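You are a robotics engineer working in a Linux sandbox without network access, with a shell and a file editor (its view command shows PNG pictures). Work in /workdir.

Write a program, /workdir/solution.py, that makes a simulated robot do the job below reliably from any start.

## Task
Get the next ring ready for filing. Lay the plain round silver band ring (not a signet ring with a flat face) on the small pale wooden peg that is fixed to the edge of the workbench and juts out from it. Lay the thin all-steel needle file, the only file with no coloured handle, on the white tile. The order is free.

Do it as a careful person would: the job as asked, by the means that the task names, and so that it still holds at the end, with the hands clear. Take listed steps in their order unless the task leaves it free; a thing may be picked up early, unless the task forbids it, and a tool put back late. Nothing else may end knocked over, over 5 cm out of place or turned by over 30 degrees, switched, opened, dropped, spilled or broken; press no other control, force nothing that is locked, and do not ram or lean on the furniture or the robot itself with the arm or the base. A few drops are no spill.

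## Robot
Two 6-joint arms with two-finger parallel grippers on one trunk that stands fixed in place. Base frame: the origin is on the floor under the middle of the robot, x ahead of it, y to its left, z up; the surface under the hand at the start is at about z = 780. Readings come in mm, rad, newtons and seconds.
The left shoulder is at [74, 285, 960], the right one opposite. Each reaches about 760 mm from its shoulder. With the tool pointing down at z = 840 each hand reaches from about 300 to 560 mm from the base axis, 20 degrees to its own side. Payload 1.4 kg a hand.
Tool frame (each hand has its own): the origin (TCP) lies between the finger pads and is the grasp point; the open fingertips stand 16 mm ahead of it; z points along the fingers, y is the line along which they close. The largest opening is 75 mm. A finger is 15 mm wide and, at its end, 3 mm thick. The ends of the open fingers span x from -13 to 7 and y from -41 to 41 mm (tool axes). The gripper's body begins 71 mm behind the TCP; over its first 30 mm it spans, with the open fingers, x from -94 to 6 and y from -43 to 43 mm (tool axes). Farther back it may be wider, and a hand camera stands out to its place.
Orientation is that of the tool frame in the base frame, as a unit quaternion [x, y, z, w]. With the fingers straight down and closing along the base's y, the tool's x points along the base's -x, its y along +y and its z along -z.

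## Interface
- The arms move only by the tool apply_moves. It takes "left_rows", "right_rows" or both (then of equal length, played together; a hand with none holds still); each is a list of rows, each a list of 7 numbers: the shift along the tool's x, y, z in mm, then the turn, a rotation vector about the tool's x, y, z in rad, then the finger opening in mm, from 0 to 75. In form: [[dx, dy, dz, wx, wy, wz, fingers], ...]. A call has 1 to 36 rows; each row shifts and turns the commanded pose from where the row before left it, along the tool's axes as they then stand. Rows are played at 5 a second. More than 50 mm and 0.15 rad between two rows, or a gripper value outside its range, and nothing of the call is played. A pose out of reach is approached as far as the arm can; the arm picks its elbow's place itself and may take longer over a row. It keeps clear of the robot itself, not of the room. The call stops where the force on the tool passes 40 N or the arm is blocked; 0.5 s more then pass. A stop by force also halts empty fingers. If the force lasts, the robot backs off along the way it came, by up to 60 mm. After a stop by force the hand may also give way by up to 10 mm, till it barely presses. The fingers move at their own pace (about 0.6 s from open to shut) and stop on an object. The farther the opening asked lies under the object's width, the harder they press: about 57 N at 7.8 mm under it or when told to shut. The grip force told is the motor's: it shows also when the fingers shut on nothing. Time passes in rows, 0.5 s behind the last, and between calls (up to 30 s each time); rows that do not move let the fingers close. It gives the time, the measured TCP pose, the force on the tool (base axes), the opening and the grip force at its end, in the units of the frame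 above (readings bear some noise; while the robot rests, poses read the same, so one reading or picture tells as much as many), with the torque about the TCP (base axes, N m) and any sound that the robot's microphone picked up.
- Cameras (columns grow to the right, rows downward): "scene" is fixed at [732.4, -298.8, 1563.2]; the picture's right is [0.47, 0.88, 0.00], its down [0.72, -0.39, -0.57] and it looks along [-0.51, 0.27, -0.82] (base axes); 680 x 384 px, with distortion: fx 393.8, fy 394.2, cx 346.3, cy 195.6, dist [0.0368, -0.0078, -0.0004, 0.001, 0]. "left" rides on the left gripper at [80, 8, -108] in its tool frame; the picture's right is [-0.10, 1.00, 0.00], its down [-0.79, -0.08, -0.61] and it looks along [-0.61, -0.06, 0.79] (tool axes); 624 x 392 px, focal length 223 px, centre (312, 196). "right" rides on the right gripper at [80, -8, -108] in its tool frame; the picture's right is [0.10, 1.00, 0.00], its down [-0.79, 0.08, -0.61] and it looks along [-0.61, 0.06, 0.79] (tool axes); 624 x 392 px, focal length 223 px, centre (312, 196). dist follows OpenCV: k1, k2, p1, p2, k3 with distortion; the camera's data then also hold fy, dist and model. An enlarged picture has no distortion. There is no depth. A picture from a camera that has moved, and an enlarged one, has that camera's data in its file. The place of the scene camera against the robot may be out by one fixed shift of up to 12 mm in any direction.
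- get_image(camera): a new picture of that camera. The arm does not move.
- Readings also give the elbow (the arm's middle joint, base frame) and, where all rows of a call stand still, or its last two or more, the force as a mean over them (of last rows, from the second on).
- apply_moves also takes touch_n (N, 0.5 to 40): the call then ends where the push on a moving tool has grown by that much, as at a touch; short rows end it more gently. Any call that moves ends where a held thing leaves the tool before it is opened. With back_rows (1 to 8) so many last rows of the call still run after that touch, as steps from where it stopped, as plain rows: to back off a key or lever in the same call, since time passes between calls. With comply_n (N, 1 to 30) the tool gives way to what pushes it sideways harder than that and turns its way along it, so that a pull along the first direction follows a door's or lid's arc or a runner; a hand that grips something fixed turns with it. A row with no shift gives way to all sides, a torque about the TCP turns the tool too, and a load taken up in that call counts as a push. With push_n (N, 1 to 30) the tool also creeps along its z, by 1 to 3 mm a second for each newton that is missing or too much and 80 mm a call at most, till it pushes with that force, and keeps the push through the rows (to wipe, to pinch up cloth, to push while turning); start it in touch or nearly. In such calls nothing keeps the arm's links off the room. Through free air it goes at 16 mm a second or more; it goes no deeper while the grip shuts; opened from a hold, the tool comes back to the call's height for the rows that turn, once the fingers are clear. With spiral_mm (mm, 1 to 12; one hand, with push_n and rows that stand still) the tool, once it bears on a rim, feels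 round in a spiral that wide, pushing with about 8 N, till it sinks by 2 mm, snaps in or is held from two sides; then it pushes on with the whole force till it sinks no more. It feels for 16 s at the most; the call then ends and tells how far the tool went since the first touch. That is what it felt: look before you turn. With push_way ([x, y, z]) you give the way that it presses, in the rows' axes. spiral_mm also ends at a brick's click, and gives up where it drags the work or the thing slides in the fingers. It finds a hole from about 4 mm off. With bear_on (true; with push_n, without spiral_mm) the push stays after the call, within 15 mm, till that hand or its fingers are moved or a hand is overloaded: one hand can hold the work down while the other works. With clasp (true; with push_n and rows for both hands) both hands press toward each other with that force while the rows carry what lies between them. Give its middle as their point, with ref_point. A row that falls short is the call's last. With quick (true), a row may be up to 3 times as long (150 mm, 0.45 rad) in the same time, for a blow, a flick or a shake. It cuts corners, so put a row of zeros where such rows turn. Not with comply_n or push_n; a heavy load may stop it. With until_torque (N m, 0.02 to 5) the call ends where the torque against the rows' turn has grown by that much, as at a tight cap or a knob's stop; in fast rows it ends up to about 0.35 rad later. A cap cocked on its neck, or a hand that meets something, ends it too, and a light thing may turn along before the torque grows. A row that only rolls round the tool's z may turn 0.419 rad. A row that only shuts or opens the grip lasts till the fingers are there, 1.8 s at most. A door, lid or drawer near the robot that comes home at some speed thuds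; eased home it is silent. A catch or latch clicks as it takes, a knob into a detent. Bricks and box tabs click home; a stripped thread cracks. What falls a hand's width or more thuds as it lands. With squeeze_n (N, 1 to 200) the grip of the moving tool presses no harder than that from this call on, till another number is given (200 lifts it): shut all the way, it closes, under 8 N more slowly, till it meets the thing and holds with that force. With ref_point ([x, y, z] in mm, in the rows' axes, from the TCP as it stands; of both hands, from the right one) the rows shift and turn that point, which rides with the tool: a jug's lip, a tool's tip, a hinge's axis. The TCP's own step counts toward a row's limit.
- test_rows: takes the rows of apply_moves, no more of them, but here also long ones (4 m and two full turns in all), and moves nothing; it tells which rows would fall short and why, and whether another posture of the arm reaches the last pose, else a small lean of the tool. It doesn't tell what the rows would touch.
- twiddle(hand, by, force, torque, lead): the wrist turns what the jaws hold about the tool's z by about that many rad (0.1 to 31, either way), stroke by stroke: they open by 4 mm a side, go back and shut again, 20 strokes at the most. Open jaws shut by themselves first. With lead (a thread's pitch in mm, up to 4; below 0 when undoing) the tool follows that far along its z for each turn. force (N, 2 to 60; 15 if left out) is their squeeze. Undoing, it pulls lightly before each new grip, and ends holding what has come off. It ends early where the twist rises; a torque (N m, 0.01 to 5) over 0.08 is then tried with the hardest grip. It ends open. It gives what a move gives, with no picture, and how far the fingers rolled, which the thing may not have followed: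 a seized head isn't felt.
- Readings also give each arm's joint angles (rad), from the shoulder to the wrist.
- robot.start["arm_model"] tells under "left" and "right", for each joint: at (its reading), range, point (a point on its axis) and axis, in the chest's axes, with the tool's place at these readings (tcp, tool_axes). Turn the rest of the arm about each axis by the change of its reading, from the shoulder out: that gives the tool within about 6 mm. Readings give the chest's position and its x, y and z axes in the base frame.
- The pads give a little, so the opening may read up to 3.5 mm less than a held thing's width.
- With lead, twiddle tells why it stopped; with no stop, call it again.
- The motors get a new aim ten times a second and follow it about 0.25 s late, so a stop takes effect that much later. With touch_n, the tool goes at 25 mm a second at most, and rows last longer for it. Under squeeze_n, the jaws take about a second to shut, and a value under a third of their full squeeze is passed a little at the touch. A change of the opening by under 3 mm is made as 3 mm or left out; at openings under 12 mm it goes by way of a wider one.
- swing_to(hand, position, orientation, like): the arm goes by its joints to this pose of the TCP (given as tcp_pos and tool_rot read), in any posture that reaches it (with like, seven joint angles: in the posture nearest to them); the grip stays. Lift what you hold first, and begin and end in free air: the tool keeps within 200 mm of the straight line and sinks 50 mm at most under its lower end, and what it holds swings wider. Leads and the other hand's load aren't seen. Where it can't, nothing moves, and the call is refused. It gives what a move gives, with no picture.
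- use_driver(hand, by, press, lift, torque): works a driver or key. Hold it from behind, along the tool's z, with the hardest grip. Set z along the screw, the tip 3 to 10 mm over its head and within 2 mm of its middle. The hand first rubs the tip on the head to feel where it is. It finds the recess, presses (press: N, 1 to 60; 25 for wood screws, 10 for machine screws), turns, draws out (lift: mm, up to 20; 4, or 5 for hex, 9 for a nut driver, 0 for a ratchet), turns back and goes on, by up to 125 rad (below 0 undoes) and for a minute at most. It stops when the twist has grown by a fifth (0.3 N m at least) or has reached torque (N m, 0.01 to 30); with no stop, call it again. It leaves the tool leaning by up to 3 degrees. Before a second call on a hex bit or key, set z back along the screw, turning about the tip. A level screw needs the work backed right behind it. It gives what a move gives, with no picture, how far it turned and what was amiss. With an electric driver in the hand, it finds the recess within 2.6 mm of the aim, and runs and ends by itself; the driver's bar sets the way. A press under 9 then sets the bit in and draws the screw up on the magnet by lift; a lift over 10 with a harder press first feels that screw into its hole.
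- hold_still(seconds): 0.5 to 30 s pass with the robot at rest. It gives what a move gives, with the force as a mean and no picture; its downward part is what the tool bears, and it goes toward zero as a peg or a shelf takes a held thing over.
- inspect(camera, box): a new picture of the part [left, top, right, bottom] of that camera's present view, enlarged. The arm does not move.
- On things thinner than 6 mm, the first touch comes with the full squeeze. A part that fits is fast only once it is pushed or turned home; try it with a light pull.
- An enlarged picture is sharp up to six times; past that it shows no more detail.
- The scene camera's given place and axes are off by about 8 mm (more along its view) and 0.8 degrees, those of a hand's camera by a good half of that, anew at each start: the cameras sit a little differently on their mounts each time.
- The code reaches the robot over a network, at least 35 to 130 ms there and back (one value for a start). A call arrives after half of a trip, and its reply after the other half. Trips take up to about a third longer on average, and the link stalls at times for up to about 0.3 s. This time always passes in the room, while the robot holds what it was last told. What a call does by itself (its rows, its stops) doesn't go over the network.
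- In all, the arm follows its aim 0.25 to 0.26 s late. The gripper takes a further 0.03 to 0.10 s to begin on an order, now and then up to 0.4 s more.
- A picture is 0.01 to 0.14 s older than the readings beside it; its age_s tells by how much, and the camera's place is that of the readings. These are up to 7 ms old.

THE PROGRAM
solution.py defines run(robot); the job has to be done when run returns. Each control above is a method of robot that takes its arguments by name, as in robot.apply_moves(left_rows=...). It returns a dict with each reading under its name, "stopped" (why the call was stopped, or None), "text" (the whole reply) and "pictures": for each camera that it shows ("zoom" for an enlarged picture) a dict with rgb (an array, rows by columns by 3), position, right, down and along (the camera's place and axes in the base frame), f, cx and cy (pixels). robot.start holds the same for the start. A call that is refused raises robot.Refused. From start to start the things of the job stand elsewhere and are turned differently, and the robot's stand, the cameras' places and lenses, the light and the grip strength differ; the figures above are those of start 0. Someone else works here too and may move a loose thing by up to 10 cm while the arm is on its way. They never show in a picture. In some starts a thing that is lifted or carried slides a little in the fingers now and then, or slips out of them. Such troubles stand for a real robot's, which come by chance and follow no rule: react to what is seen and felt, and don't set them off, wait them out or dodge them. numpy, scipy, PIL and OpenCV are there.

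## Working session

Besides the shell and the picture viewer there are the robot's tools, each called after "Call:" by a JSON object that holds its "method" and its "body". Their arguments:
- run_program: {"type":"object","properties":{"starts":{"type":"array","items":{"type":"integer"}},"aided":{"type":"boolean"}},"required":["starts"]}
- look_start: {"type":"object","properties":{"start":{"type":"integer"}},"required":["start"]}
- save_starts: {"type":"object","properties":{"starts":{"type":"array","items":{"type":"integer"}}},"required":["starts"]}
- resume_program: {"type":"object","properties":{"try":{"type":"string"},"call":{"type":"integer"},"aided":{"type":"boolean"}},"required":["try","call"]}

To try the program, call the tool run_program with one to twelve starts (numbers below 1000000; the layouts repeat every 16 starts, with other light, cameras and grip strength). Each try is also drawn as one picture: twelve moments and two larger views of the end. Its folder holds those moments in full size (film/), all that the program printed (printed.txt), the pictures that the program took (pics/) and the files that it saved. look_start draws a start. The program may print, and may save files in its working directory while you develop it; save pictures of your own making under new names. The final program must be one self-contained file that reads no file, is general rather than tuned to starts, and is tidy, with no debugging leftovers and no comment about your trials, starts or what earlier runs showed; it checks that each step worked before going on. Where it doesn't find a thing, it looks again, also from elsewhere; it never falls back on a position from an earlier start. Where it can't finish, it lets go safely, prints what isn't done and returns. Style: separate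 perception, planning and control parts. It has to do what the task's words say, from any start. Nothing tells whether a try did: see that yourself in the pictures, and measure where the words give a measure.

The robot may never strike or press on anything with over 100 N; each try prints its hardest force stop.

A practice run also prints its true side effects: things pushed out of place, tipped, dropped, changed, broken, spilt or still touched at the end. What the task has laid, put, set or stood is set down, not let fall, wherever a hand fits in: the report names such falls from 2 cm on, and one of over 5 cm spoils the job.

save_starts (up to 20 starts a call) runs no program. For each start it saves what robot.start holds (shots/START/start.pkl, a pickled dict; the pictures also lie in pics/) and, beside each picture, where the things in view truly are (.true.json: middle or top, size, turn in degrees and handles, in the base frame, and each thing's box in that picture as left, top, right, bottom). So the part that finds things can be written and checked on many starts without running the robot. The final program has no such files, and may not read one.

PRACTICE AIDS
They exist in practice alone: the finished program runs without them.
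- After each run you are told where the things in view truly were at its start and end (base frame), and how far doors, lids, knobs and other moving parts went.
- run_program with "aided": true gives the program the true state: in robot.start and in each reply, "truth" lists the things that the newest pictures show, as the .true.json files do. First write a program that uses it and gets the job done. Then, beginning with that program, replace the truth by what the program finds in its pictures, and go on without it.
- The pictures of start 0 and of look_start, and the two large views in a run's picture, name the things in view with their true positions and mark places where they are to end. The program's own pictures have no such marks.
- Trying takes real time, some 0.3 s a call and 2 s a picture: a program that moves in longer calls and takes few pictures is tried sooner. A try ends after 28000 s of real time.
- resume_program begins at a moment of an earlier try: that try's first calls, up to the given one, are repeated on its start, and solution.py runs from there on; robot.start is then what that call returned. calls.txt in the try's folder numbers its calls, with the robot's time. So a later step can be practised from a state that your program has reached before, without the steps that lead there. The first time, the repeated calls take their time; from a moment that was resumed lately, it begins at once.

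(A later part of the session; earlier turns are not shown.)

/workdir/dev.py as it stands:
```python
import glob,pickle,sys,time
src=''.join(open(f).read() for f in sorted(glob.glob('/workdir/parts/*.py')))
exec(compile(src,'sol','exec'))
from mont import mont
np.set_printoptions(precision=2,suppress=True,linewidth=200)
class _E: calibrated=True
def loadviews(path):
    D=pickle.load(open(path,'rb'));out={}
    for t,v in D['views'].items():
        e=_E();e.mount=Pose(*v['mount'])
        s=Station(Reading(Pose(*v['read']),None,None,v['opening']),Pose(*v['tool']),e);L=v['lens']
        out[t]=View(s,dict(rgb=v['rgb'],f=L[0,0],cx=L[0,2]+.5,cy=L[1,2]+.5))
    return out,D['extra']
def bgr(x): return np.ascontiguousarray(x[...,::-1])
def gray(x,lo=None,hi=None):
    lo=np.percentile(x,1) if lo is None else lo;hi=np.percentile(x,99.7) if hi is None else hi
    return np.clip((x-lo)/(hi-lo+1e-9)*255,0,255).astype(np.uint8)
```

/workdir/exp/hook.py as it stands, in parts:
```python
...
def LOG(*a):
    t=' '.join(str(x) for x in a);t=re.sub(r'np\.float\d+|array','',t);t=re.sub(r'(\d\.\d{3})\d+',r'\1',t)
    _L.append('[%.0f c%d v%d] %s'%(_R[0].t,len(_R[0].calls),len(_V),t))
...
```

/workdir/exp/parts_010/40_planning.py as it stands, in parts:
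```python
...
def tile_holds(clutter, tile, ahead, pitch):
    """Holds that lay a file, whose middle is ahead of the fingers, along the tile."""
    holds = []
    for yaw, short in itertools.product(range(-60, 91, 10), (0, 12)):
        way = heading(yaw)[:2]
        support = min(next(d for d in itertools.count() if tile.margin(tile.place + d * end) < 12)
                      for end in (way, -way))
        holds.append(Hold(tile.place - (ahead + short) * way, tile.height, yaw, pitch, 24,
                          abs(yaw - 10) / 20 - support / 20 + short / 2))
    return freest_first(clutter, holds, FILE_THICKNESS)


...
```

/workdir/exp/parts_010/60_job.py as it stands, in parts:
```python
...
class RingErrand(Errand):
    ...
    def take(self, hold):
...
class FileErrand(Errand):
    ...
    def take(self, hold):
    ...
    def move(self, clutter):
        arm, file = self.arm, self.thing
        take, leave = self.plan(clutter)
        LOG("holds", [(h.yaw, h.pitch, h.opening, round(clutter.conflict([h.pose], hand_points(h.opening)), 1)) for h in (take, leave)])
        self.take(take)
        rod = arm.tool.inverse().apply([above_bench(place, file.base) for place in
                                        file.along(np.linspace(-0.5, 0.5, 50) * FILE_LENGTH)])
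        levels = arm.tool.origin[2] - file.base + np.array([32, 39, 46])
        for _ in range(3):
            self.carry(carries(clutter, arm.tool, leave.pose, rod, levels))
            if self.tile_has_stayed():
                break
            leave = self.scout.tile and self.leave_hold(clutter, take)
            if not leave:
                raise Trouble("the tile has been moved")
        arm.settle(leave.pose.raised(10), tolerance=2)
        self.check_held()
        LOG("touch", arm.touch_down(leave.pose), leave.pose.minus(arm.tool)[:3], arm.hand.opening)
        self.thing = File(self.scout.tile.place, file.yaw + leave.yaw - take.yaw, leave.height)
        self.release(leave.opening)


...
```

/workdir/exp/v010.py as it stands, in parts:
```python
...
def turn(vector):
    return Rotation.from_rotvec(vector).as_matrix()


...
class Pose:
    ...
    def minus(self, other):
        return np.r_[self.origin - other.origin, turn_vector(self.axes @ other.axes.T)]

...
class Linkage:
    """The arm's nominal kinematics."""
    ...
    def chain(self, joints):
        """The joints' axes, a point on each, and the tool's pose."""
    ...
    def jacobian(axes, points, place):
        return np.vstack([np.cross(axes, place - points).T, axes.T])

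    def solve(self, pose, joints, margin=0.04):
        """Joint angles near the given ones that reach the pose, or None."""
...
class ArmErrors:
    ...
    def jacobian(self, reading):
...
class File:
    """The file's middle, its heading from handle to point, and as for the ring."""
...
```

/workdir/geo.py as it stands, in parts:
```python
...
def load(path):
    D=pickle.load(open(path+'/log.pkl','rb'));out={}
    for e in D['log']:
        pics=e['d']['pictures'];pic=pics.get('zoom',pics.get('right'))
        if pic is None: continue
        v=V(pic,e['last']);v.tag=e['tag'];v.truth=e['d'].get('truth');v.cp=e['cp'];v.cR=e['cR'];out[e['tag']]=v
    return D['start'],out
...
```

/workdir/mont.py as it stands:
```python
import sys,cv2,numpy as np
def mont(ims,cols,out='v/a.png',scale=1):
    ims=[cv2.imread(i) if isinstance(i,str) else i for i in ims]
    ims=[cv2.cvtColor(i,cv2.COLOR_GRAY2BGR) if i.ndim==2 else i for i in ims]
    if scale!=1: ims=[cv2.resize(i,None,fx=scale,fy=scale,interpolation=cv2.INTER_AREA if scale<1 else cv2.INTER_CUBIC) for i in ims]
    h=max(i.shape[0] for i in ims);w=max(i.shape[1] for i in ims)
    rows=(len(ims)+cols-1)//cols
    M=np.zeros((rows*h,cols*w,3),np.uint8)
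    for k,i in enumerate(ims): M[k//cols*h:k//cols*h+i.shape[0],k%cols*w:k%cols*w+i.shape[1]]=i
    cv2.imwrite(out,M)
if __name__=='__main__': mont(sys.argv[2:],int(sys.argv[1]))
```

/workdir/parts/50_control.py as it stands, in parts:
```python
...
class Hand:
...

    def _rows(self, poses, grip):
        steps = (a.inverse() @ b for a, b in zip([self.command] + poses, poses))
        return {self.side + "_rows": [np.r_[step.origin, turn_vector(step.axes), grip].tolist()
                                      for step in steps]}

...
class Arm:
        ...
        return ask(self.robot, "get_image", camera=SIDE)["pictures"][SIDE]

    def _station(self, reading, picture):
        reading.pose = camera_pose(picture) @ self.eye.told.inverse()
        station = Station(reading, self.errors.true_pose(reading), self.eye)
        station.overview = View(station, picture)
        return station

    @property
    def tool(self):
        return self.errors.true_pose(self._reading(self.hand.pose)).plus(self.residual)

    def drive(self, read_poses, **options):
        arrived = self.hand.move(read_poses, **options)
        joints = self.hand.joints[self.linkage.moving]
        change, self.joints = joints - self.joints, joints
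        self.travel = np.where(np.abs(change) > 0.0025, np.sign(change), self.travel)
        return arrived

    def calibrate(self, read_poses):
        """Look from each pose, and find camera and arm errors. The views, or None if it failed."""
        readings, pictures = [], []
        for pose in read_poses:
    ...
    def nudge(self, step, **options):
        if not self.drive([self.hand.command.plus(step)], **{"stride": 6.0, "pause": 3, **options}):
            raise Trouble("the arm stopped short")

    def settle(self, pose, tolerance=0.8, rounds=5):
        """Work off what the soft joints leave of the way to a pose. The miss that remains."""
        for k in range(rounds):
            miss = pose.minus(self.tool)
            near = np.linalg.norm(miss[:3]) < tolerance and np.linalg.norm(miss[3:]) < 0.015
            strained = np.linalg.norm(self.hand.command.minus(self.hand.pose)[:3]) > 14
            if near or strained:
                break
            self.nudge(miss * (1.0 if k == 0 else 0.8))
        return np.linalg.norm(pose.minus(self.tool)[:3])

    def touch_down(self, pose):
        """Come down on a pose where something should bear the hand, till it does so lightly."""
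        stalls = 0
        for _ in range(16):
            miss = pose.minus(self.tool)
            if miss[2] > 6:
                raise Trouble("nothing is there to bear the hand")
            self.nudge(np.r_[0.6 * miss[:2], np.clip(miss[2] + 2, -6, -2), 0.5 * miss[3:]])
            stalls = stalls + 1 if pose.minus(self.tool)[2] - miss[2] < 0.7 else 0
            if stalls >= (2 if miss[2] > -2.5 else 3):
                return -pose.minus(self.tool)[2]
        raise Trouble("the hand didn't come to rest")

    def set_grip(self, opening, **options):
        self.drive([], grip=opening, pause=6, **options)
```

View /workdir/v/a.png

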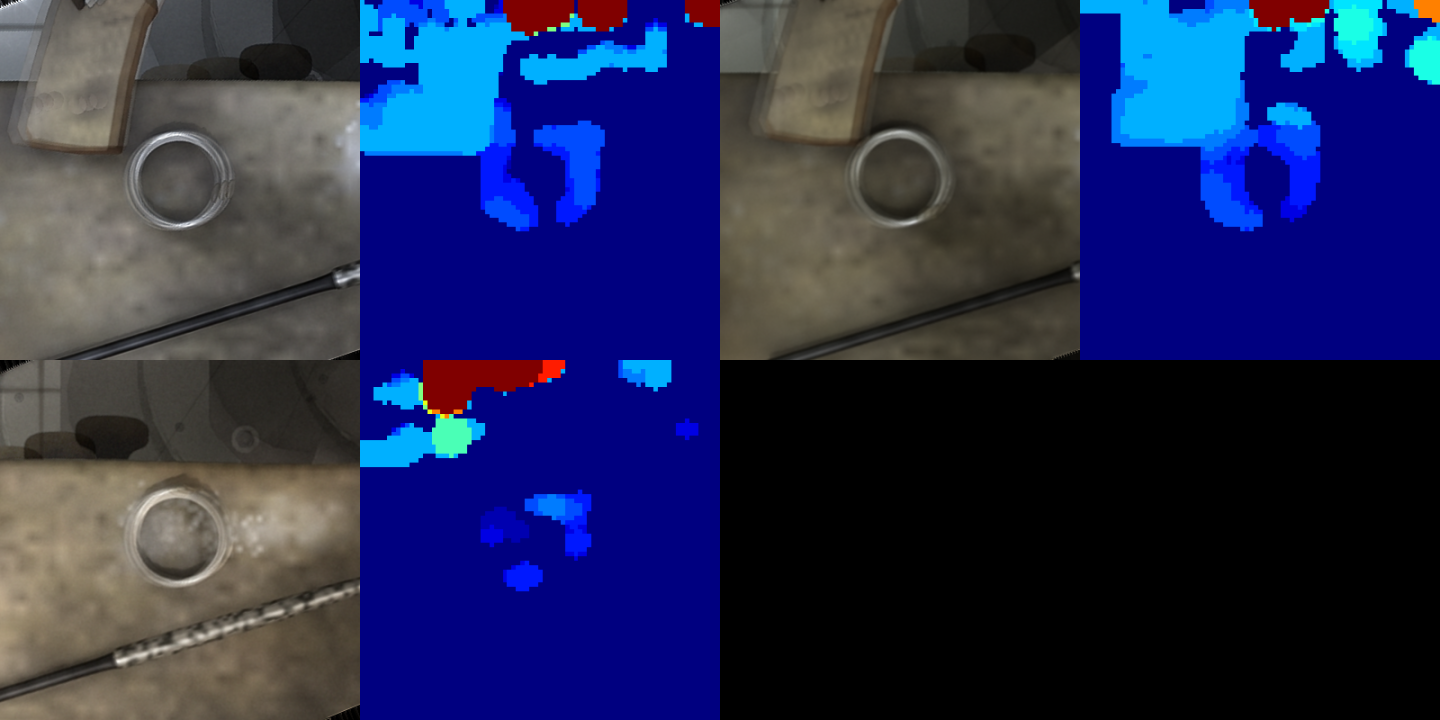

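```bash
cd /workdir && cat > t29.py <<'E'
from dev import *
np.set_printoptions(precision=1,suppress=True,linewidth=200)
def series(path):
    D=pickle.load(open(path,'rb'));st=D['start'];L=Linkage(st)
    cmd=Pose(Rotation.from_quat(st['right_tool_rot']).as_matrix(),st['right_tcp_pos']);out=[]
    for i,(n,kw,d) in enumerate(D['calls']):
        if n=='apply_moves' and 'right_rows' in kw:
            for r in kw['right_rows']: cmd=cmd@Pose(turn(np.array(r[3:6])),r[:3])
            pose=Pose(Rotation.from_quat(d['right_tool_rot']).as_matrix(),d['right_tcp_pos']);q=np.array(d['right_joint angles'])[L.moving]
            ax,pt,tool=L.chain(q);J=L.jacobian(ax,pt,tool.origin)
            lag=np.linalg.solve(J,cmd.minus(pose))
            out.append((i,d['time'],cmd,pose,q,lag,kw,d))
            if d['stopped']: cmd=pose
    return out
if __name__=='__main__':
  for s,a,b in ((11,124,137),(8,133,147),(9,102,123)):
    print('start',s);prev=None
    for i,t,cmd,pose,q,lag,kw,d in series(f'runs/010_start{s}/calls.pkl'):
        if a<=i<=b and prev: print(i,'t%.1f'%t,'cmd',cmd.origin,'pos',pose.origin,'dq',(q-prev[0])*1e3,'dcmd',(q+lag-prev[0]-prev[1])*1e3,'lag',lag*1e3)
        prev=(q,lag)
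E
python3 t29.py
```

```text
start 11
124 t170.4 cmd [567.5 -92.5 847.3] pos [567.  -90.9 850.1] dq [ -271.   960. -1452.   241.   447.  1364.] dcmd [ -276.2   991.6 -1480.3   263.4   441.4  1355.1] lag [ -3.8  23.3 -36.1  29.   -4.4  -8.4]
126 t173.7 cmd [568.3 -95.7 813.6] pos [568.7 -93.8 819.8] dq [ -5.  61.   2. -36.   0.  -5.] dcmd [ -6.1  52.2  33.1 -63.7  -4.4  -6.7] lag [ -4.9  14.4  -5.    1.3  -8.7 -10.1]
127 t175.1 cmd [567.6 -95.8 810.7] pos [570.  -94.3 818.2] dq [-3.  2.  3. -9. -9. -7.] dcmd [  0.7  -8.9  29.3 -25.9  -2.9  -3.9] lag [ -1.2   3.5  21.3 -15.6  -2.6  -7. ]
128 t176.6 cmd [565.9 -95.3 809.2] pos [567.2 -94.7 812.3] dq [  1.   0.  23. -16.   0.   0.] dcmd [  2.5  -8.2  23.1 -17.1   2.6   2.4] lag [  0.2  -4.7  21.5 -16.8  -0.   -4.6]
129 t178.0 cmd [566.4 -94.4 812.3] pos [567.2 -94.1 808.5] dq [  0.   0.  18. -21.   0.   0.] dcmd [ 0.3 -9.   8.  -5.7  1.   1.6] lag [  0.6 -13.7  11.5  -1.5   0.9  -3.1]
130 t179.6 cmd [566.8 -94.  818.6] pos [566.5 -94.1 809.2] dq [ 2. -3.  1.  2.  0.  0.] dcmd [  2.3 -10.4  -5.8   9.8   2.2   3.3] lag [  0.9 -21.1   4.7   6.3   3.1   0.2]
131 t181.0 cmd [567.7 -93.6 816.6] pos [565.7 -94.4 809.3] dq [  0.  -9.  16. -10.   2.   0.] dcmd [-0.1  2.3  2.9 -8.8  2.   1.8] lag [ 0.8 -9.8 -8.4  7.5  3.1  2. ]
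132 t182.4 cmd [569.  -93.  814.6] pos [565.4 -94.  809.1] dq [0. 0. 0. 0. 0. 2.] dcmd [-0.9  7.5 -6.6 -3.4  0.3  3. ] lag [ -0.1  -2.2 -14.9   4.1   3.3   3. ]
133 t183.8 cmd [570.5 -92.7 812.6] pos [567.  -93.7 810.5] dq [ 0.  0. -3. -2.  0.  3.] dcmd [ 1.1  6.7 -2.5 -6.7  2.9  1.5] lag [  1.    4.5 -14.5  -0.6   6.3   1.6]
134 t185.9 cmd [570.5 -92.7 812.6] pos [569.6 -92.6 814. ] dq [  0.   0. -13.   3.   0.   0.] dcmd [-0.4  1.3 -3.7  2.7 -1.5 -1.6] lag [ 0.7  5.8 -5.2 -0.9  4.8 -0.1]
135 t188.1 cmd [570.5 -92.7 837.6] pos [569.7 -92.2 832.3] dq [  0.  -4. -68.  79.   0.   0.] dcmd [ -0.5 -22.2 -58.4  79.1   0.5   1. ] lag [  0.1 -12.4   4.4  -0.8   5.4   0.9]
137 t189.3 cmd [569.3 -91.7 874.4] pos [568.2 -92.4 867.1] dq [   0.   -8. -124.  141.    0.    0.] dcmd [   0.7    0.6 -148.6  157.8   -4.7   -2.5] lag [  0.8  -3.8 -20.3  16.1   0.7  -1.6]
start 8
134 t171.0 cmd [ 242.6 -122.5  803. ] pos [ 246.3 -123.   805.7] dq [  3.  26.  11. -47.   0.   9.] dcmd [  5.5  22.8  20.3 -56.5   2.3  12.6] lag [  5.3   1.   14.7 -18.1  -6.8  12.2]
135 t172.4 cmd [ 241.  -122.4  802.3] pos [ 243.2 -123.6  803.2] dq [  5.  -2.  15. -16.   2.   5.] dcmd [ 3.7 -3.7  7.1 -7.7  2.   3. ] lag [ 4.  -0.7  6.8 -9.8 -6.8 10.3]
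136 t173.8 cmd [ 241.8 -121.7  803.6] pos [ 243.1 -123.8  803.2] dq [0. 0. 0. 2. 0. 0.] dcmd [ 0.4 -1.6 -5.4  7.1  0.2 -0.4] lag [ 4.4 -2.2  1.4 -4.7 -6.7  9.9]
137 t175.2 cmd [ 242.7 -120.8  805. ] pos [ 243.2 -123.7  803.3] dq [ 0.  0.  0.  0. -2.  0.] dcmd [ 0.5 -1.7 -4.6  4.9 -1.6 -1.6] lag [ 4.8 -4.  -3.2  0.2 -6.3  8.3]
138 t176.6 cmd [ 243.6 -120.1  806.2] pos [ 242.9 -124.4  803.4] dq [-1.  0. -1.  5.  0. -1.] dcmd [ 1.8 -1.2 -5.5  6.1  2.  -1.4] lag [ 7.7 -5.1 -7.7  1.3 -4.4  7.9]
139 t178.0 cmd [ 244.4 -119.1  804.2] pos [ 243.8 -123.4  803.9] dq [ 0.  0. -2. -3.  0.  0.] dcmd [ -0.2   8.4   2.4 -15.6  -0.5  -0.7] lag [  7.5   3.3  -3.3 -11.3  -4.8   7.2]
140 t179.4 cmd [ 244.6 -118.7  802.2] pos [ 244.3 -122.3  802.7] dq [ 1.  7.  0. -9.  0.  1.] dcmd [-0.1  9.6  1.  -9.5  0.5 -0.7] lag [  6.4   5.9  -2.3 -11.7  -4.4   5.4]
141 t180.9 cmd [ 244.6 -119.   800.2] pos [ 245.3 -121.6  801.4] dq [ 0.  7.  0. -9.  0.  0.] dcmd [ 0.6  6.5  3.8 -9.2  1.  -2. ] lag [  7.    5.4   1.6 -11.9  -3.3   3.5]
142 t182.3 cmd [ 243.9 -119.7  798.2] pos [ 245.3 -121.7  800.3] dq [ 0.  4.  0. -3.  0. -5.] dcmd [ 0.1  4.   5.2 -9.1  0.7 -0.5] lag [  7.1   5.4   6.7 -18.   -2.6   8. ]
143 t183.7 cmd [ 243.3 -120.3  796.2] pos [ 245.1 -121.5  800.2] dq [2. 1. 0. 0. 0. 2.] dcmd [ 1.1  5.2  5.6 -8.9  0.6  2. ] lag [  6.2   9.6  12.3 -26.9  -2.    8. ]
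144 t185.1 cmd [ 242.7 -121.1  794.2] pos [ 245.1 -121.6  800.1] dq [-2.  0.  0. -2.  0.  0.] dcmd [ -2.1   4.3   5.5 -11.2   0.8   0.9] lag [  6.1  14.   17.8 -36.   -1.2   8.9]
145 t187.7 cmd [ 242.7 -121.1  794.2] pos [ 245.3 -121.4  800.2] dq [ 0. -1.  2. -2. -2.  2.] dcmd [ 0.3 -0.2  1.3  0.4 -1.8 -1. ] lag [  6.3  14.8  17.1 -33.7  -1.1   5.9]
147 t189.7 cmd [ 246.2 -121.8  839.2] pos [ 244.2 -124.8  834.7] dq [  -5. -108.  -67.  189.    5.   -4.] dcmd [  -8.4 -133.   -93.7  228.3    5.1   -5.3] lag [  3.  -10.2  -9.6   5.7  -1.    4.6]
start 9
102 t126.9 cmd [ 250.1 -127.6  846.8] pos [ 250.4 -127.1  850.3] dq [  129.  -505.   637.  -561.  -285. -1427.] dcmd [  133.8  -482.4   630.6  -557.8  -292.9 -1424.3] lag [-3.3 13.4  2.2 -5.8 -4.3 -5.6]
105 t130.3 cmd [ 250.4 -127.9  807.8] pos [ 252.4 -126.9  810.9] dq [  -7.  121.   61. -165.   -3.  -11.] dcmd [  -4.8  114.8   66.4 -166.6   -3.1   -8.1] lag [-1.2  7.2  7.6 -7.4 -4.4 -2.8]
106 t131.7 cmd [ 249.1 -129.   808.1] pos [ 250.6 -128.5  809.5] dq [ 0.  0.  7. -2.  0.  0.] dcmd [-1.4 -7.7  8.4 -3.2 -2.4  2.7] lag [-2.6 -0.5  9.  -8.5 -6.8 -0.1]
107 t133.0 cmd [ 249.3 -128.8  809.4] pos [ 250.1 -127.9  809.6] dq [-1. -2.  0.  0. -5.  0.] dcmd [-0.8 -9.8  2.4 -1.2 -0.1  4.5] lag [-2.4 -8.3 11.3 -9.7 -1.9  4.5]
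108 t134.4 cmd [ 249.9 -129.1  810.7] pos [ 250.  -127.9  809.7] dq [ 1. -2.  2. -4.  0.  4.] dcmd [ 0.7 -9.2  4.2 -4.7  3.2  3.6] lag [ -2.6 -15.5  13.5 -10.4   1.3   4. ]
109 t135.8 cmd [ 250.5 -129.3  812. ] pos [ 250.  -128.3  810.9] dq [ 0. -8.  5. -1.  1.  5.] dcmd [ 0.2 -3.5 -0.9  4.3  2.8  1.9] lag [ -2.5 -11.    7.6  -5.1   3.1   0.9]
112 t138.1 cmd [ 250.8 -128.4  803.5] pos [ 252.4 -125.6  807. ] dq [  2.   8.  12. -42.   0.   0.] dcmd [  3.3  27.8  11.2 -41.2   2.5  -3.1] lag [-1.1  8.8  6.8 -4.3  5.6 -2.2]
113 t139.5 cmd [ 249.1 -129.9  799.6] pos [ 248.9 -128.5  801.4] dq [ 0. 23.  2.  3.  2. -3.] dcmd [ 0.5 16.8  1.4 -2.3  2.7  0.9] lag [-0.6  2.5  6.1 -9.6  6.3  1.7]
114 t140.8 cmd [ 249.9 -129.1  800.3] pos [ 249.7 -128.   801.2] dq [ 2.  0.  0. -5.  4.  1.] dcmd [ 1.1 -3.4 -0.1 -3.1  1.3  0.7] lag [-1.5 -0.9  6.  -7.7  3.6  1.5]
115 t142.2 cmd [ 250.2 -128.9  798.2] pos [ 251.2 -127.   800.9] dq [ 0.  0.  2. -9.  0.  0.] dcmd [  0.3   5.7   3.9 -10.2  -0.1  -0.8] lag [-1.2  4.9  7.9 -8.9  3.5  0.7]
116 t143.6 cmd [ 249.6 -129.2  796.2] pos [ 251.4 -126.9  799.5] dq [  0.   4.   5. -12.   0.   0.] dcmd [ 1.1  7.6  3.4 -8.4  1.2  1.8] lag [-0.1  8.5  6.3 -5.2  4.7  2.5]
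117 t144.9 cmd [ 248.9 -129.7  794.2] pos [ 250.8 -127.3  797.4] dq [  0.   3.   5. -10.   0.   0.] dcmd [ 0.4  5.6  0.9 -4.5  0.5  0.7] lag [ 0.4 11.1  2.2  0.2  5.2  3.1]
118 t146.3 cmd [ 248.6 -129.8  792.2] pos [ 249.6 -128.5  795.8] dq [ 0. 11. -3.  7.  0.  0.] dcmd [ 0.2 10.6  0.7 -4.4 -1.5 -0.5] lag [  0.6  10.7   5.8 -11.2   3.7   2.6]
119 t147.6 cmd [ 248.8 -129.4  790.2] pos [ 249.6 -128.4  795.7] dq [0. 0. 0. 0. 0. 0.] dcmd [  0.2   6.5   2.7 -10.8  -0.6  -0.1] lag [  0.8  17.1   8.5 -22.    3.1   2.5]
120 t149.0 cmd [ 249.1 -128.9  788.2] pos [ 249.5 -128.2  795.6] dq [ 0.  0.  0. -2.  0.  4.] dcmd [ -0.4   6.5   2.6 -11.9  -0.7   0.3] lag [  0.4  23.6  11.1 -31.9   2.5  -1.2]
121 t151.4 cmd [ 249.1 -128.9  788.2] pos [ 251.  -126.7  795.6] dq [ 1.  1. -2. -7.  1.  7.] dcmd [-0.1 -0.9 -0.1  0.7  0.5  1.6] lag [ -0.8  21.7  13.  -24.2   1.9  -6.6]
123 t153.6 cmd [ 251.1 -126.4  841.7] pos [ 249.3 -127.3  838.7] dq [   0. -118.  -86.  216.   -1.   -4.] dcmd [   0.  -152.8  -98.8  238.4   -2.1    1.8] lag [ -0.7 -13.1   0.2  -1.7   0.9  -0.8]
```

```bash
cd /workdir && python3 - <<'E'
p='parts/50_control.py';s=open(p).read()
s=s.replace('''            stalls = stalls + 1 if pose.minus(self.tool)[2] - miss[2] < 0.7 else 0
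''','''            stalled = pose.minus(self.tool)[2] - miss[2] < 0.7 and self.hand.lead[2] < -3.5
            stalls = stalls + 1 if stalled else 0
''')
s=s.replace('''            strained = np.linalg.norm(self.hand.command.minus(self.hand.pose)[:3]) > 14
            if near or strained:
''','''            if near or np.linalg.norm(self.hand.lead) > 14:
''')
s=s.replace('''    def _rows(self, poses, grip):
''','''    @property
    def lead(self):
        """How far the command lies beyond where the hand has got to."""
        return self.command.origin - self.pose.origin

    def _rows(self, poses, grip):
''')
s=s.replace("for _ in range(16):","for _ in range(20):")
s=s.replace('''    def set_grip(self''','''    def ease_off(self):
        """Take the load off what the hand rests on."""
        self.nudge(np.r_[0, 0, -self.hand.lead[2], 0, 0, 0])

    def set_grip(self''')
open(p,'w').write(s)
p='parts/60_job.py';s=open(p).read()
s=s.replace('''        self.thing = File(self.scout.tile.place, file.yaw + leave.yaw - take.yaw, leave.height)
''','''        arm.ease_off()
        LOG("eased", leave.pose.minus(arm.tool)[:3])
        self.thing = File(self.scout.tile.place, file.yaw + leave.yaw - take.yaw, leave.height)
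''')
open(p,'w').write(s)
p='parts/40_planning.py';s=open(p).read()
s=s.replace("tile.height, yaw, pitch, 24,","tile.height, yaw, pitch, 18,")
open(p,'w').write(s)
E
./mk.sh exp/hook.py; cat > brief.sh <<'E'
#!/bin/bash
for d in runs/$1_start*; do echo "== $d $(tail -1 $d/log.txt | cut -c1-40) $(cat $d/printed.txt | head -3)"; grep -E "!!|trouble|Trace|Error|None" $d/log.txt | cut -c1-260; grep -E "touch|eased|holds" $d/log.txt | sed -E 's/\[[0-9]+ c[0-9]+ v[0-9]+\] //; s/touch ([-0-9.]+).*/T\1/; s/eased.* ([-0-9.]+) *\]/E\1/' | tr '\n' ' ' | cut -c1-330; echo; done
E
chmod +x brief.sh
```

```text
(no output)
```

Call:
{"method": "run_program", "body": {"starts": [14,15,16,17,18,19,20,21]}}

```text
start 14: the program ran to its end; ended at 206 s after 156 calls; force stops 0; side effects: none; picture: runs/011_start14/film.png
truly, at the start (base frame, mm): plain band ring middle [234.0, -163.0, 785.0], turned -51.0 degrees; bench pin middle [198.0, -168.0, 786.0], turned -90.0 degrees; half-round needle file middle [245.0, -115.0, 782.0], turned 107.0 degrees; white tile top [575.0, -97.0, 786.0], turned -94.0 degrees; signet ring middle [283.0, -6.0, 791.0], turned -100.0 degrees; signet ring middle [254.0, 29.0, 792.0], turned -96.0 degrees; signet ring middle [299.0, -4.0, 790.0], turned 158.0 degrees; signet ring middle [268.0, -46.0, 788.0], turned 78.0 degrees; soldering brick middle [281.0, -364.0, 798.0], turned -90.0 degrees; signet ring middle [281.0, -58.0, 789.0], turned -126.0 degrees; signet ring middle [267.0, 72.0, 790.0], turned -92.0 degrees; paintbrush middle [357.0, -38.0, 784.0], turned -147.0 degrees; round-nose pliers handle middle [464.0, -411.0, 783.0], turned to 0.0 degrees (shut 0.0, open 28.0); round-nose pliers middle [470.0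, -423.0, 784.0], turned 6.0 degrees; steel bench block middle [365.0, -530.0, 790.0], turned -82.0 degrees; red bottle cap middle [320.0, -145.0, 786.0], turned -90.0 degrees
truly, at the end (base frame, mm): plain band ring middle [198.0, -168.0, 797.0], turned -51.0 degrees; bench pin middle [198.0, -168.0, 786.0], turned -90.0 degrees; half-round needle file middle [579.0, -92.0, 788.0], turned 11.0 degrees; white tile top [575.0, -97.0, 786.0], turned -94.0 degrees; tweezers arm middle [296.0, -251.0, 784.0], turned to 0.0 degrees (shut 0.0, open 4.0); steel tweezers middle [304.0, -247.0, 784.0], turned -1.0 degrees; flat-nose pliers middle [350.0, -228.0, 784.0], turned 9.0 degrees; flat-nose pliers handle middle [350.0, -217.0, 783.0], turned to 0.0 degrees (shut 0.0, open 28.0); brass wire brush middle [241.0, -224.0, 798.0], turned -165.0 degrees; crucible shard middle [302.0, -186.0, 782.0], turned -90.0 degrees; soldering brick middle [281.0, -364.0, 798.0], turned -90.0 degrees; rouge bar middle [370.0, 370.0, 791.0], turned -75.0 degrees; red bottle cap middle [320.0, -145.0, 786.0], turned -90.0 degrees; flat needle file middle [445.0, -238.0, 783.0], turned -86.0 degrees; round needle file middle [467.0, -246.0, 783.0], turned -89.0 degrees; polisher switch middle [456.0, 385.0, 809.0], turned to 13.0 degrees (shut 13.0, open -13.0)
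truly, parts that move: round-nose pliers handle turns from 0 (shut) to 28 (open) degrees: 0 at the start, 0 to 0 on the way, 0 at the end; tweezers arm turns from 0 (shut) to 4 (open) degrees: 0 at the start, 0 to 0 on the way, 0 at the end; polisher switch turns from 13 (shut) to -13 (open) degrees: 13 at the start, 13 to 13 on the way, 13 at the end; polishing mop turns from 0 (shut) to 360 (open) degrees: -0 at the start, -0 to -0 on the way, -0 at the end; flat-nose pliers handle turns from 0 (shut) to 28 (open) degrees: 0 at the start, 0 to 0 on the way, 0 at the end; catch drawer slides from 0 (shut) to 270 (open) mm: 0 at the start, 0 to 0 on the way, 0 at the end

start 15: the program ran to its end; ended at 172 s after 126 calls; force stops 0; side effects: none; picture: runs/011_start15/film.png
truly, at the start (base frame, mm): plain band ring middle [279.0, -125.0, 785.0], turned -88.0 degrees; bench pin middle [198.0, -168.0, 786.0], turned -90.0 degrees; half-round needle file middle [245.0, -115.0, 782.0], turned 107.0 degrees; white tile top [575.0, -97.0, 786.0], turned -94.0 degrees; signet ring middle [283.0, -6.0, 791.0], turned -100.0 degrees; signet ring middle [299.0, -4.0, 790.0], turned 158.0 degrees; signet ring middle [254.0, 29.0, 792.0], turned -96.0 degrees; brass wire brush middle [241.0, -223.0, 798.0], turned -165.0 degrees; signet ring middle [268.0, -46.0, 788.0], turned 78.0 degrees; soldering brick middle [281.0, -364.0, 798.0], turned -90.0 degrees; signet ring middle [281.0, -58.0, 789.0], turned -126.0 degrees; tweezers arm middle [296.0, -251.0, 784.0], turned to 0.0 degrees (shut 0.0, open 4.0); steel tweezers middle [304.0, -247.0, 784.0], turned -1.0 degrees; signet ring middle [267.0, 72.0, 790.0], turned -92.0 degrees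; paintbrush middle [357.0, -38.0, 784.0], turned -147.0 degrees; flat-nose pliers middle [350.0, -228.0, 784.0], turned 9.0 degrees
truly, at the end (base frame, mm): plain band ring middle [199.0, -168.0, 797.0], turned -68.0 degrees; bench pin middle [198.0, -168.0, 786.0], turned -90.0 degrees; half-round needle file middle [579.0, -94.0, 788.0], turned 10.0 degrees; white tile top [575.0, -97.0, 786.0], turned -94.0 degrees; white tile offcut middle [581.0, -96.0, 783.0], turned -90.0 degrees; pink plastic bowl middle [505.0, -15.0, 800.0], turned -90.0 degrees; borax cake middle [505.0, -15.0, 794.0], turned -90.0 degrees; square needle file middle [489.0, -254.0, 783.0], turned -92.0 degrees; round needle file middle [467.0, -246.0, 783.0], turned -89.0 degrees; flat needle file middle [445.0, -238.0, 783.0], turned -86.0 degrees; rouge bar middle [370.0, 370.0, 791.0], turned -75.0 degrees; catch drawer middle [371.0, -124.0, 698.0], slid to 0.0 (shut 0.0, open 270.0); paintbrush middle [357.0, -38.0, 784.0], turned -147.0 degrees; polishing mop middle [520.0, 283.0, 888.0], turned to -0.0 degrees (shut 0.0, open 360.0); polisher switch middle [455.0, 385.0, 809.0], turned to 13.0 degrees (shut 13.0, open -13.0); flat-nose pliers handle middle [350.0, -217.0, 783.0], turned to 0.0 degrees (shut 0.0, open 28.0)
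truly, parts that move: tweezers arm turns from 0 (shut) to 4 (open) degrees: 0 at the start, 0 to 0 on the way, 0 at the end; flat-nose pliers handle turns from 0 (shut) to 28 (open) degrees: 0 at the start, 0 to 0 on the way, 0 at the end; polisher switch turns from 13 (shut) to -13 (open) degrees: 13 at the start, 13 to 13 on the way, 13 at the end; polishing mop turns from 0 (shut) to 360 (open) degrees: -0 at the start, -0 to -0 on the way, -0 at the end; round-nose pliers handle turns from 0 (shut) to 28 (open) degrees: 0 at the start, 0 to 0 on the way, 0 at the end; catch drawer slides from 0 (shut) to 270 (open) mm: 0 at the start, 0 to 0 on the way, 0 at the end
Not done: laying the all-steel file on the white tile; it wasn't found.
Not done: laying the ring on the bench pin; it wasn't found.

start 16: the program ran to its end; ended at 241 s after 184 calls; force stops 0; side effects: none; picture: runs/011_start16/film.png
truly, at the start (base frame, mm): plain band ring middle [238.0, -163.0, 785.0], turned -103.0 degrees; bench pin middle [198.0, -168.0, 786.0], turned -90.0 degrees; half-round needle file middle [245.0, -115.0, 782.0], turned 107.0 degrees; white tile top [575.0, -97.0, 786.0], turned -94.0 degrees; signet ring middle [254.0, 29.0, 792.0], turned -96.0 degrees; signet ring middle [283.0, -6.0, 791.0], turned -100.0 degrees; signet ring middle [299.0, -4.0, 790.0], turned 158.0 degrees; signet ring middle [267.0, 72.0, 790.0], turned -92.0 degrees; signet ring middle [268.0, -46.0, 788.0], turned 78.0 degrees; soldering brick middle [281.0, -364.0, 798.0], turned -90.0 degrees; signet ring middle [281.0, -58.0, 789.0], turned -126.0 degrees; paintbrush middle [357.0, -38.0, 784.0], turned -147.0 degrees; round-nose pliers handle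 middle [464.0, -411.0, 783.0], turned to 0.0 degrees (shut 0.0, open 28.0); round-nose pliers middle [470.0, -423.0, 784.0], turned 6.0 degrees; tweezers arm middle [296.0, -251.0, 784.0], turned to 0.0 degrees (shut 0.0, open 4.0); steel tweezers middle [304.0, -247.0, 784.0], turned -1.0 degrees
truly, at the end (base frame, mm): plain band ring middle [198.0, -169.0, 797.0], turned -103.0 degrees; bench pin middle [198.0, -168.0, 786.0], turned -90.0 degrees; half-round needle file middle [581.0, -94.0, 788.0], turned 10.0 degrees; white tile top [575.0, -97.0, 786.0], turned -94.0 degrees; tweezers arm middle [296.0, -251.0, 784.0], turned to 0.0 degrees (shut 0.0, open 4.0); steel tweezers middle [304.0, -247.0, 784.0], turned -1.0 degrees; flat-nose pliers middle [350.0, -228.0, 784.0], turned 9.0 degrees; flat-nose pliers handle middle [350.0, -217.0, 783.0], turned to 0.0 degrees (shut 0.0, open 28.0); brass wire brush middle [241.0, -224.0, 798.0], turned -165.0 degrees; crucible shard middle [302.0, -186.0, 782.0], turned -90.0 degrees; soldering brick middle [281.0, -364.0, 798.0], turned -90.0 degrees; rouge bar middle [370.0, 370.0, 791.0], turned -75.0 degrees; red bottle cap middle [320.0, -145.0, 786.0], turned -90.0 degrees; flat needle file middle [445.0, -238.0, 783.0], turned -86.0 degrees; round needle file middle [467.0, -246.0, 783.0], turned -89.0 degrees; polisher switch middle [456.0, 385.0, 809.0], turned to 13.0 degrees (shut 13.0, open -13.0)
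truly, parts that move: round-nose pliers handle turns from 0 (shut) to 28 (open) degrees: 0 at the start, 0 to 0 on the way, 0 at the end; tweezers arm turns from 0 (shut) to 4 (open) degrees: 0 at the start, 0 to 0 on the way, 0 at the end; polisher switch turns from 13 (shut) to -13 (open) degrees: 13 at the start, 13 to 13 on the way, 13 at the end; flat-nose pliers handle turns from 0 (shut) to 28 (open) degrees: 0 at the start, 0 to 0 on the way, 0 at the end; polishing mop turns from 0 (shut) to 360 (open) degrees: -0 at the start, -0 to -0 on the way, -0 at the end; catch drawer slides from 0 (shut) to 270 (open) mm: 0 at the start, 0 to 0 on the way, 0 at the end

start 17: the program ran to its end; ended at 204 s after 162 calls; force stops 0; side effects: none; picture: runs/011_start17/film.png
truly, at the start (base frame, mm): plain band ring middle [267.0, -139.0, 785.0], turned 9.0 degrees; bench pin middle [198.0, -168.0, 786.0], turned -90.0 degrees; half-round needle file middle [245.0, -115.0, 782.0], turned 107.0 degrees; white tile top [575.0, -97.0, 786.0], turned -94.0 degrees; signet ring middle [283.0, -6.0, 791.0], turned -100.0 degrees; signet ring middle [299.0, -4.0, 790.0], turned 158.0 degrees; signet ring middle [268.0, -46.0, 788.0], turned 78.0 degrees; signet ring middle [254.0, 29.0, 792.0], turned -96.0 degrees; signet ring middle [281.0, -58.0, 789.0], turned -126.0 degrees; signet ring middle [267.0, 72.0, 790.0], turned -92.0 degrees; paintbrush middle [357.0, -38.0, 784.0], turned -147.0 degrees; red bottle cap middle [320.0, -145.0, 786.0], turned -90.0 degrees; soldering brick middle [281.0, -364.0, 798.0], turned -90.0 degrees; tweezers arm middle [296.0, -251.0, 784.0], turned to 0.0 degrees (shut 0.0, open 4.0); steel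 tweezers middle [304.0, -247.0, 784.0], turned -1.0 degrees; crucible shard middle [302.0, -186.0, 782.0], turned -90.0 degrees
truly, at the end (base frame, mm): plain band ring middle [199.0, -168.0, 797.0], turned 9.0 degrees; bench pin middle [198.0, -168.0, 786.0], turned -90.0 degrees; half-round needle file middle [579.0, -95.0, 788.0], turned 11.0 degrees; white tile top [575.0, -97.0, 786.0], turned -94.0 degrees; flat-nose pliers middle [350.0, -228.0, 784.0], turned 9.0 degrees; tweezers arm middle [296.0, -251.0, 784.0], turned to 0.0 degrees (shut 0.0, open 4.0); steel tweezers middle [304.0, -247.0, 784.0], turned -1.0 degrees; flat-nose pliers handle middle [350.0, -217.0, 783.0], turned to 0.0 degrees (shut 0.0, open 28.0); brass wire brush middle [241.0, -224.0, 798.0], turned -165.0 degrees; crucible shard middle [302.0, -186.0, 782.0], turned -90.0 degrees; soldering brick middle [281.0, -364.0, 798.0], turned -90.0 degrees; rouge bar middle [370.0, 370.0, 791.0], turned -75.0 degrees; red bottle cap middle [320.0, -145.0, 786.0], turned -90.0 degrees; flat needle file middle [445.0, -238.0, 783.0], turned -86.0 degrees; round needle file middle [467.0, -246.0, 783.0], turned -89.0 degrees; square needle file middle [489.0, -254.0, 783.0], turned -92.0 degrees
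truly, parts that move: tweezers arm turns from 0 (shut) to 4 (open) degrees: 0 at the start, 0 to 0 on the way, 0 at the end; polisher switch turns from 13 (shut) to -13 (open) degrees: 13 at the start, 13 to 13 on the way, 13 at the end; polishing mop turns from 0 (shut) to 360 (open) degrees: -0 at the start, -0 to -0 on the way, -0 at the end; flat-nose pliers handle turns from 0 (shut) to 28 (open) degrees: 0 at the start, 0 to 0 on the way, 0 at the end; round-nose pliers handle turns from 0 (shut) to 28 (open) degrees: 0 at the start, 0 to 0 on the way, 0 at the end; catch drawer slides from 0 (shut) to 270 (open) mm: 0 at the start, 0 to 0 on the way, 0 at the end

start 18: the program ran to its end; ended at 185 s after 150 calls; force stops 0; side effects: none; picture: runs/011_start18/film.png
truly, at the start (base frame, mm): plain band ring middle [236.0, -172.0, 785.0], turned 115.0 degrees; bench pin middle [198.0, -168.0, 786.0], turned -90.0 degrees; half-round needle file middle [245.0, -115.0, 782.0], turned 107.0 degrees; white tile top [575.0, -97.0, 786.0], turned -94.0 degrees; signet ring middle [254.0, 29.0, 792.0], turned -96.0 degrees; signet ring middle [283.0, -6.0, 791.0], turned -100.0 degrees; signet ring middle [299.0, -4.0, 790.0], turned 158.0 degrees; signet ring middle [267.0, 72.0, 790.0], turned -92.0 degrees; flat-nose pliers middle [350.0, -228.0, 784.0], turned 9.0 degrees; tweezers arm middle [296.0, -251.0, 784.0], turned to 0.0 degrees (shut 0.0, open 4.0); steel tweezers middle [304.0, -247.0, 784.0], turned -1.0 degrees; flat-nose pliers handle middle [350.0, -217.0, 783.0], turned to 0.0 degrees (shut 0.0, open 28.0); signet ring middle [268.0, -46.0, 788.0], turned 78.0 degrees; signet ring middle [281.0, -58.0,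 789.0], turned -126.0 degrees; brass wire brush middle [241.0, -224.0, 798.0], turned -165.0 degrees; paintbrush middle [357.0, -38.0, 784.0], turned -147.0 degrees
truly, at the end (base frame, mm): plain band ring middle [198.0, -168.0, 797.0], turned 115.0 degrees; bench pin middle [198.0, -168.0, 786.0], turned -90.0 degrees; half-round needle file middle [579.0, -94.0, 788.0], turned 10.0 degrees; white tile top [575.0, -97.0, 786.0], turned -94.0 degrees; tweezers arm middle [296.0, -251.0, 784.0], turned to 0.0 degrees (shut 0.0, open 4.0); steel tweezers middle [304.0, -247.0, 784.0], turned -1.0 degrees; flat-nose pliers middle [350.0, -228.0, 784.0], turned 9.0 degrees; flat-nose pliers handle middle [350.0, -217.0, 783.0], turned to 0.0 degrees (shut 0.0, open 28.0); brass wire brush middle [241.0, -224.0, 798.0], turned -165.0 degrees; crucible shard middle [302.0, -186.0, 782.0], turned -90.0 degrees; soldering brick middle [281.0, -364.0, 798.0], turned -90.0 degrees; rouge bar middle [370.0, 370.0, 791.0], turned -75.0 degrees; red bottle cap middle [320.0, -145.0, 786.0], turned -90.0 degrees; flat needle file middle [445.0, -238.0, 783.0], turned -86.0 degrees; round needle file middle [467.0, -246.0, 783.0], turned -89.0 degrees; polishing mop middle [520.0, 283.0, 888.0], turned to -0.0 degrees (shut 0.0, open 360.0)
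truly, parts that move: tweezers arm turns from 0 (shut) to 4 (open) degrees: 0 at the start, 0 to 0 on the way, 0 at the end; flat-nose pliers handle turns from 0 (shut) to 28 (open) degrees: 0 at the start, 0 to 0 on the way, 0 at the end; polisher switch turns from 13 (shut) to -13 (open) degrees: 13 at the start, 13 to 13 on the way, 13 at the end; round-nose pliers handle turns from 0 (shut) to 28 (open) degrees: 0 at the start, 0 to 0 on the way, 0 at the end; polishing mop turns from 0 (shut) to 360 (open) degrees: -0 at the start, -0 to -0 on the way, -0 at the end; catch drawer slides from 0 (shut) to 270 (open) mm: 0 at the start, 0 to 0 on the way, 0 at the end

start 19: the program ran to its end; ended at 548 s after 422 calls; force stops 0; side effects: none; picture: runs/011_start19/film.png
truly, at the start (base frame, mm): plain band ring middle [211.0, -125.0, 785.0], turned 17.0 degrees; bench pin middle [198.0, -168.0, 786.0], turned -90.0 degrees; half-round needle file middle [245.0, -115.0, 782.0], turned 107.0 degrees; white tile top [575.0, -97.0, 786.0], turned -94.0 degrees; signet ring middle [283.0, -6.0, 791.0], turned -100.0 degrees; signet ring middle [254.0, 29.0, 792.0], turned -96.0 degrees; signet ring middle [299.0, -4.0, 790.0], turned 158.0 degrees; signet ring middle [268.0, -46.0, 788.0], turned 78.0 degrees; brass wire brush middle [241.0, -223.0, 798.0], turned -165.0 degrees; signet ring middle [281.0, -58.0, 789.0], turned -126.0 degrees; tweezers arm middle [296.0, -251.0, 784.0], turned to 0.0 degrees (shut 0.0, open 4.0); steel tweezers middle [304.0, -247.0, 784.0], turned -1.0 degrees; signet ring middle [267.0, 72.0, 790.0], turned -92.0 degrees; flat-nose pliers middle [350.0, -228.0, 784.0], turned 9.0 degrees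; paintbrush middle [357.0, -38.0, 784.0], turned -147.0 degrees; flat-nose pliers handle middle [350.0, -217.0, 783.0], turned to 0.0 degrees (shut 0.0, open 28.0)
truly, at the end (base frame, mm): plain band ring middle [198.0, -168.0, 797.0], turned 17.0 degrees; bench pin middle [198.0, -168.0, 786.0], turned -90.0 degrees; half-round needle file middle [393.0, -82.0, 782.0], turned 35.0 degrees; white tile top [575.0, -97.0, 786.0], turned -94.0 degrees; flat-nose pliers middle [350.0, -228.0, 784.0], turned 9.0 degrees; tweezers arm middle [296.0, -251.0, 784.0], turned to 0.0 degrees (shut 0.0, open 4.0); steel tweezers middle [304.0, -247.0, 784.0], turned -1.0 degrees; flat-nose pliers handle middle [350.0, -217.0, 783.0], turned to 0.0 degrees (shut 0.0, open 28.0); brass wire brush middle [241.0, -223.0, 798.0], turned -165.0 degrees; crucible shard middle [302.0, -186.0, 782.0], turned -90.0 degrees; soldering brick middle [281.0, -364.0, 798.0], turned -90.0 degrees; red bottle cap middle [320.0, -145.0, 786.0], turned -90.0 degrees; rouge bar middle [370.0, 370.0, 791.0], turned -75.0 degrees; flat needle file middle [445.0, -238.0, 783.0], turned -86.0 degrees; round needle file middle [467.0, -246.0, 783.0], turned -89.0 degrees; square needle file middle [489.0, -254.0, 783.0], turned -92.0 degrees
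truly, parts that move: tweezers arm turns from 0 (shut) to 4 (open) degrees: 0 at the start, 0 to 0 on the way, 0 at the end; flat-nose pliers handle turns from 0 (shut) to 28 (open) degrees: 0 at the start, 0 to 0 on the way, 0 at the end; polishing mop turns from 0 (shut) to 360 (open) degrees: -0 at the start, -0 to -0 on the way, -0 at the end; polisher switch turns from 13 (shut) to -13 (open) degrees: 13 at the start, 13 to 13 on the way, 13 at the end; round-nose pliers handle turns from 0 (shut) to 28 (open) degrees: 0 at the start, 0 to 0 on the way, 0 at the end; catch drawer slides from 0 (shut) to 270 (open) mm: 0 at the start, 0 to 0 on the way, 0 at the end
Not done: laying the all-steel file on the white tile; every attempt failed.

start 20: the program ran to its end; ended at 197 s after 157 calls; force stops 0; side effects: none; picture: runs/011_start20/film.png
truly, at the start (base frame, mm): plain band ring middle [233.0, -159.0, 785.0], turned 113.0 degrees; bench pin middle [198.0, -168.0, 786.0], turned -90.0 degrees; half-round needle file middle [245.0, -115.0, 782.0], turned 107.0 degrees; white tile top [575.0, -97.0, 786.0], turned -94.0 degrees; signet ring middle [254.0, 29.0, 792.0], turned -96.0 degrees; signet ring middle [283.0, -6.0, 791.0], turned -100.0 degrees; signet ring middle [299.0, -4.0, 790.0], turned 158.0 degrees; signet ring middle [267.0, 72.0, 790.0], turned -92.0 degrees; signet ring middle [268.0, -46.0, 788.0], turned 78.0 degrees; signet ring middle [281.0, -58.0, 789.0], turned -126.0 degrees; paintbrush middle [357.0, -38.0, 784.0], turned -147.0 degrees; brass wire brush middle [241.0, -223.0, 798.0], turned -165.0 degrees; tweezers arm middle [296.0, -251.0, 784.0], turned to 0.0 degrees (shut 0.0, open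 4.0); steel tweezers middle [304.0, -247.0, 784.0], turned -1.0 degrees; flat-nose pliers middle [350.0, -228.0, 784.0], turned 9.0 degrees; flat-nose pliers handle middle [350.0, -217.0, 783.0], turned to 0.0 degrees (shut 0.0, open 28.0)
truly, at the end (base frame, mm): plain band ring middle [198.0, -168.0, 797.0], turned 113.0 degrees; bench pin middle [198.0, -168.0, 786.0], turned -90.0 degrees; half-round needle file middle [578.0, -93.0, 788.0], turned 10.0 degrees; white tile top [575.0, -97.0, 786.0], turned -94.0 degrees; flat-nose pliers middle [350.0, -228.0, 784.0], turned 9.0 degrees; tweezers arm middle [296.0, -251.0, 784.0], turned to 0.0 degrees (shut 0.0, open 4.0); steel tweezers middle [304.0, -247.0, 784.0], turned -1.0 degrees; flat-nose pliers handle middle [350.0, -217.0, 783.0], turned to 0.0 degrees (shut 0.0, open 28.0); brass wire brush middle [241.0, -223.0, 798.0], turned -165.0 degrees; crucible shard middle [302.0, -186.0, 782.0], turned -90.0 degrees; soldering brick middle [281.0, -364.0, 798.0], turned -90.0 degrees; rouge bar middle [370.0, 370.0, 791.0], turned -75.0 degrees; red bottle cap middle [320.0, -145.0, 786.0], turned -90.0 degrees; flat needle file middle [445.0, -238.0, 783.0], turned -86.0 degrees; round needle file middle [467.0, -246.0, 783.0], turned -89.0 degrees; polishing mop middle [520.0, 283.0, 888.0], turned to -0.0 degrees (shut 0.0, open 360.0)
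truly, parts that move: tweezers arm turns from 0 (shut) to 4 (open) degrees: 0 at the start, 0 to 0 on the way, 0 at the end; flat-nose pliers handle turns from 0 (shut) to 28 (open) degrees: 0 at the start, 0 to 0 on the way, 0 at the end; polishing mop turns from 0 (shut) to 360 (open) degrees: -0 at the start, -0 to -0 on the way, -0 at the end; polisher switch turns from 13 (shut) to -13 (open) degrees: 13 at the start, 13 to 13 on the way, 13 at the end; round-nose pliers handle turns from 0 (shut) to 28 (open) degrees: 0 at the start, 0 to 0 on the way, 0 at the end; catch drawer slides from 0 (shut) to 270 (open) mm: 0 at the start, 0 to 0 on the way, 0 at the end

start 21: the program ran to its end; ended at 246 s after 204 calls; force stops 0; side effects: none; picture: runs/011_start21/film.png
truly, at the start (base frame, mm): plain band ring middle [211.0, -145.0, 785.0], turned 49.0 degrees; bench pin middle [198.0, -168.0, 786.0], turned -90.0 degrees; half-round needle file middle [245.0, -115.0, 782.0], turned 107.0 degrees; white tile top [575.0, -97.0, 786.0], turned -94.0 degrees; signet ring middle [254.0, 29.0, 792.0], turned -96.0 degrees; signet ring middle [283.0, -6.0, 791.0], turned -100.0 degrees; signet ring middle [299.0, -4.0, 790.0], turned 158.0 degrees; signet ring middle [267.0, 72.0, 790.0], turned -92.0 degrees; soldering brick middle [281.0, -364.0, 798.0], turned -90.0 degrees; signet ring middle [268.0, -46.0, 788.0], turned 78.0 degrees; tweezers arm middle [296.0, -251.0, 784.0], turned to 0.0 degrees (shut 0.0, open 4.0); steel tweezers middle [304.0, -247.0, 784.0], turned -1.0 degrees; signet ring middle [281.0, -58.0, 789.0], turned -126.0 degrees; brass wire brush middle [241.0, -224.0, 798.0], turned -165.0 degrees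; paintbrush middle [357.0, -38.0, 784.0], turned -147.0 degrees; flat-nose pliers middle [350.0, -228.0, 784.0], turned 9.0 degrees
truly, at the end (base frame, mm): plain band ring middle [198.0, -167.0, 797.0], turned 19.0 degrees; bench pin middle [198.0, -168.0, 786.0], turned -90.0 degrees; half-round needle file middle [582.0, -94.0, 788.0], turned 10.0 degrees; white tile top [575.0, -97.0, 786.0], turned -94.0 degrees; flat-nose pliers middle [350.0, -228.0, 784.0], turned 9.0 degrees; tweezers arm middle [296.0, -251.0, 784.0], turned to 0.0 degrees (shut 0.0, open 4.0); steel tweezers middle [304.0, -247.0, 784.0], turned -1.0 degrees; flat-nose pliers handle middle [350.0, -217.0, 783.0], turned to 0.0 degrees (shut 0.0, open 28.0); brass wire brush middle [241.0, -224.0, 798.0], turned -165.0 degrees; crucible shard middle [302.0, -186.0, 782.0], turned -90.0 degrees; soldering brick middle [281.0, -364.0, 798.0], turned -90.0 degrees; rouge bar middle [370.0, 370.0, 791.0], turned -75.0 degrees; red bottle cap middle [320.0, -145.0, 786.0], turned -90.0 degrees; flat needle file middle [445.0, -238.0, 783.0], turned -86.0 degrees; round needle file middle [467.0, -246.0, 783.0], turned -89.0 degrees; square needle file middle [489.0, -254.0, 783.0], turned -92.0 degrees
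truly, parts that move: tweezers arm turns from 0 (shut) to 4 (open) degrees: 0 at the start, 0 to 0 on the way, 0 at the end; flat-nose pliers handle turns from 0 (shut) to 28 (open) degrees: 0 at the start, 0 to 0 on the way, 0 at the end; polishing mop turns from 0 (shut) to 360 (open) degrees: -0 at the start, -0 to -0 on the way, -0 at the end; polisher switch turns from 13 (shut) to -13 (open) degrees: 13 at the start, 13 to 13 on the way, 13 at the end; round-nose pliers handle turns from 0 (shut) to 28 (open) degrees: 0 at the start, 0 to 0 on the way, 0 at the end; catch drawer slides from 0 (shut) to 270 (open) mm: 0 at the start, 0 to 0 on the way, 0 at the end
```

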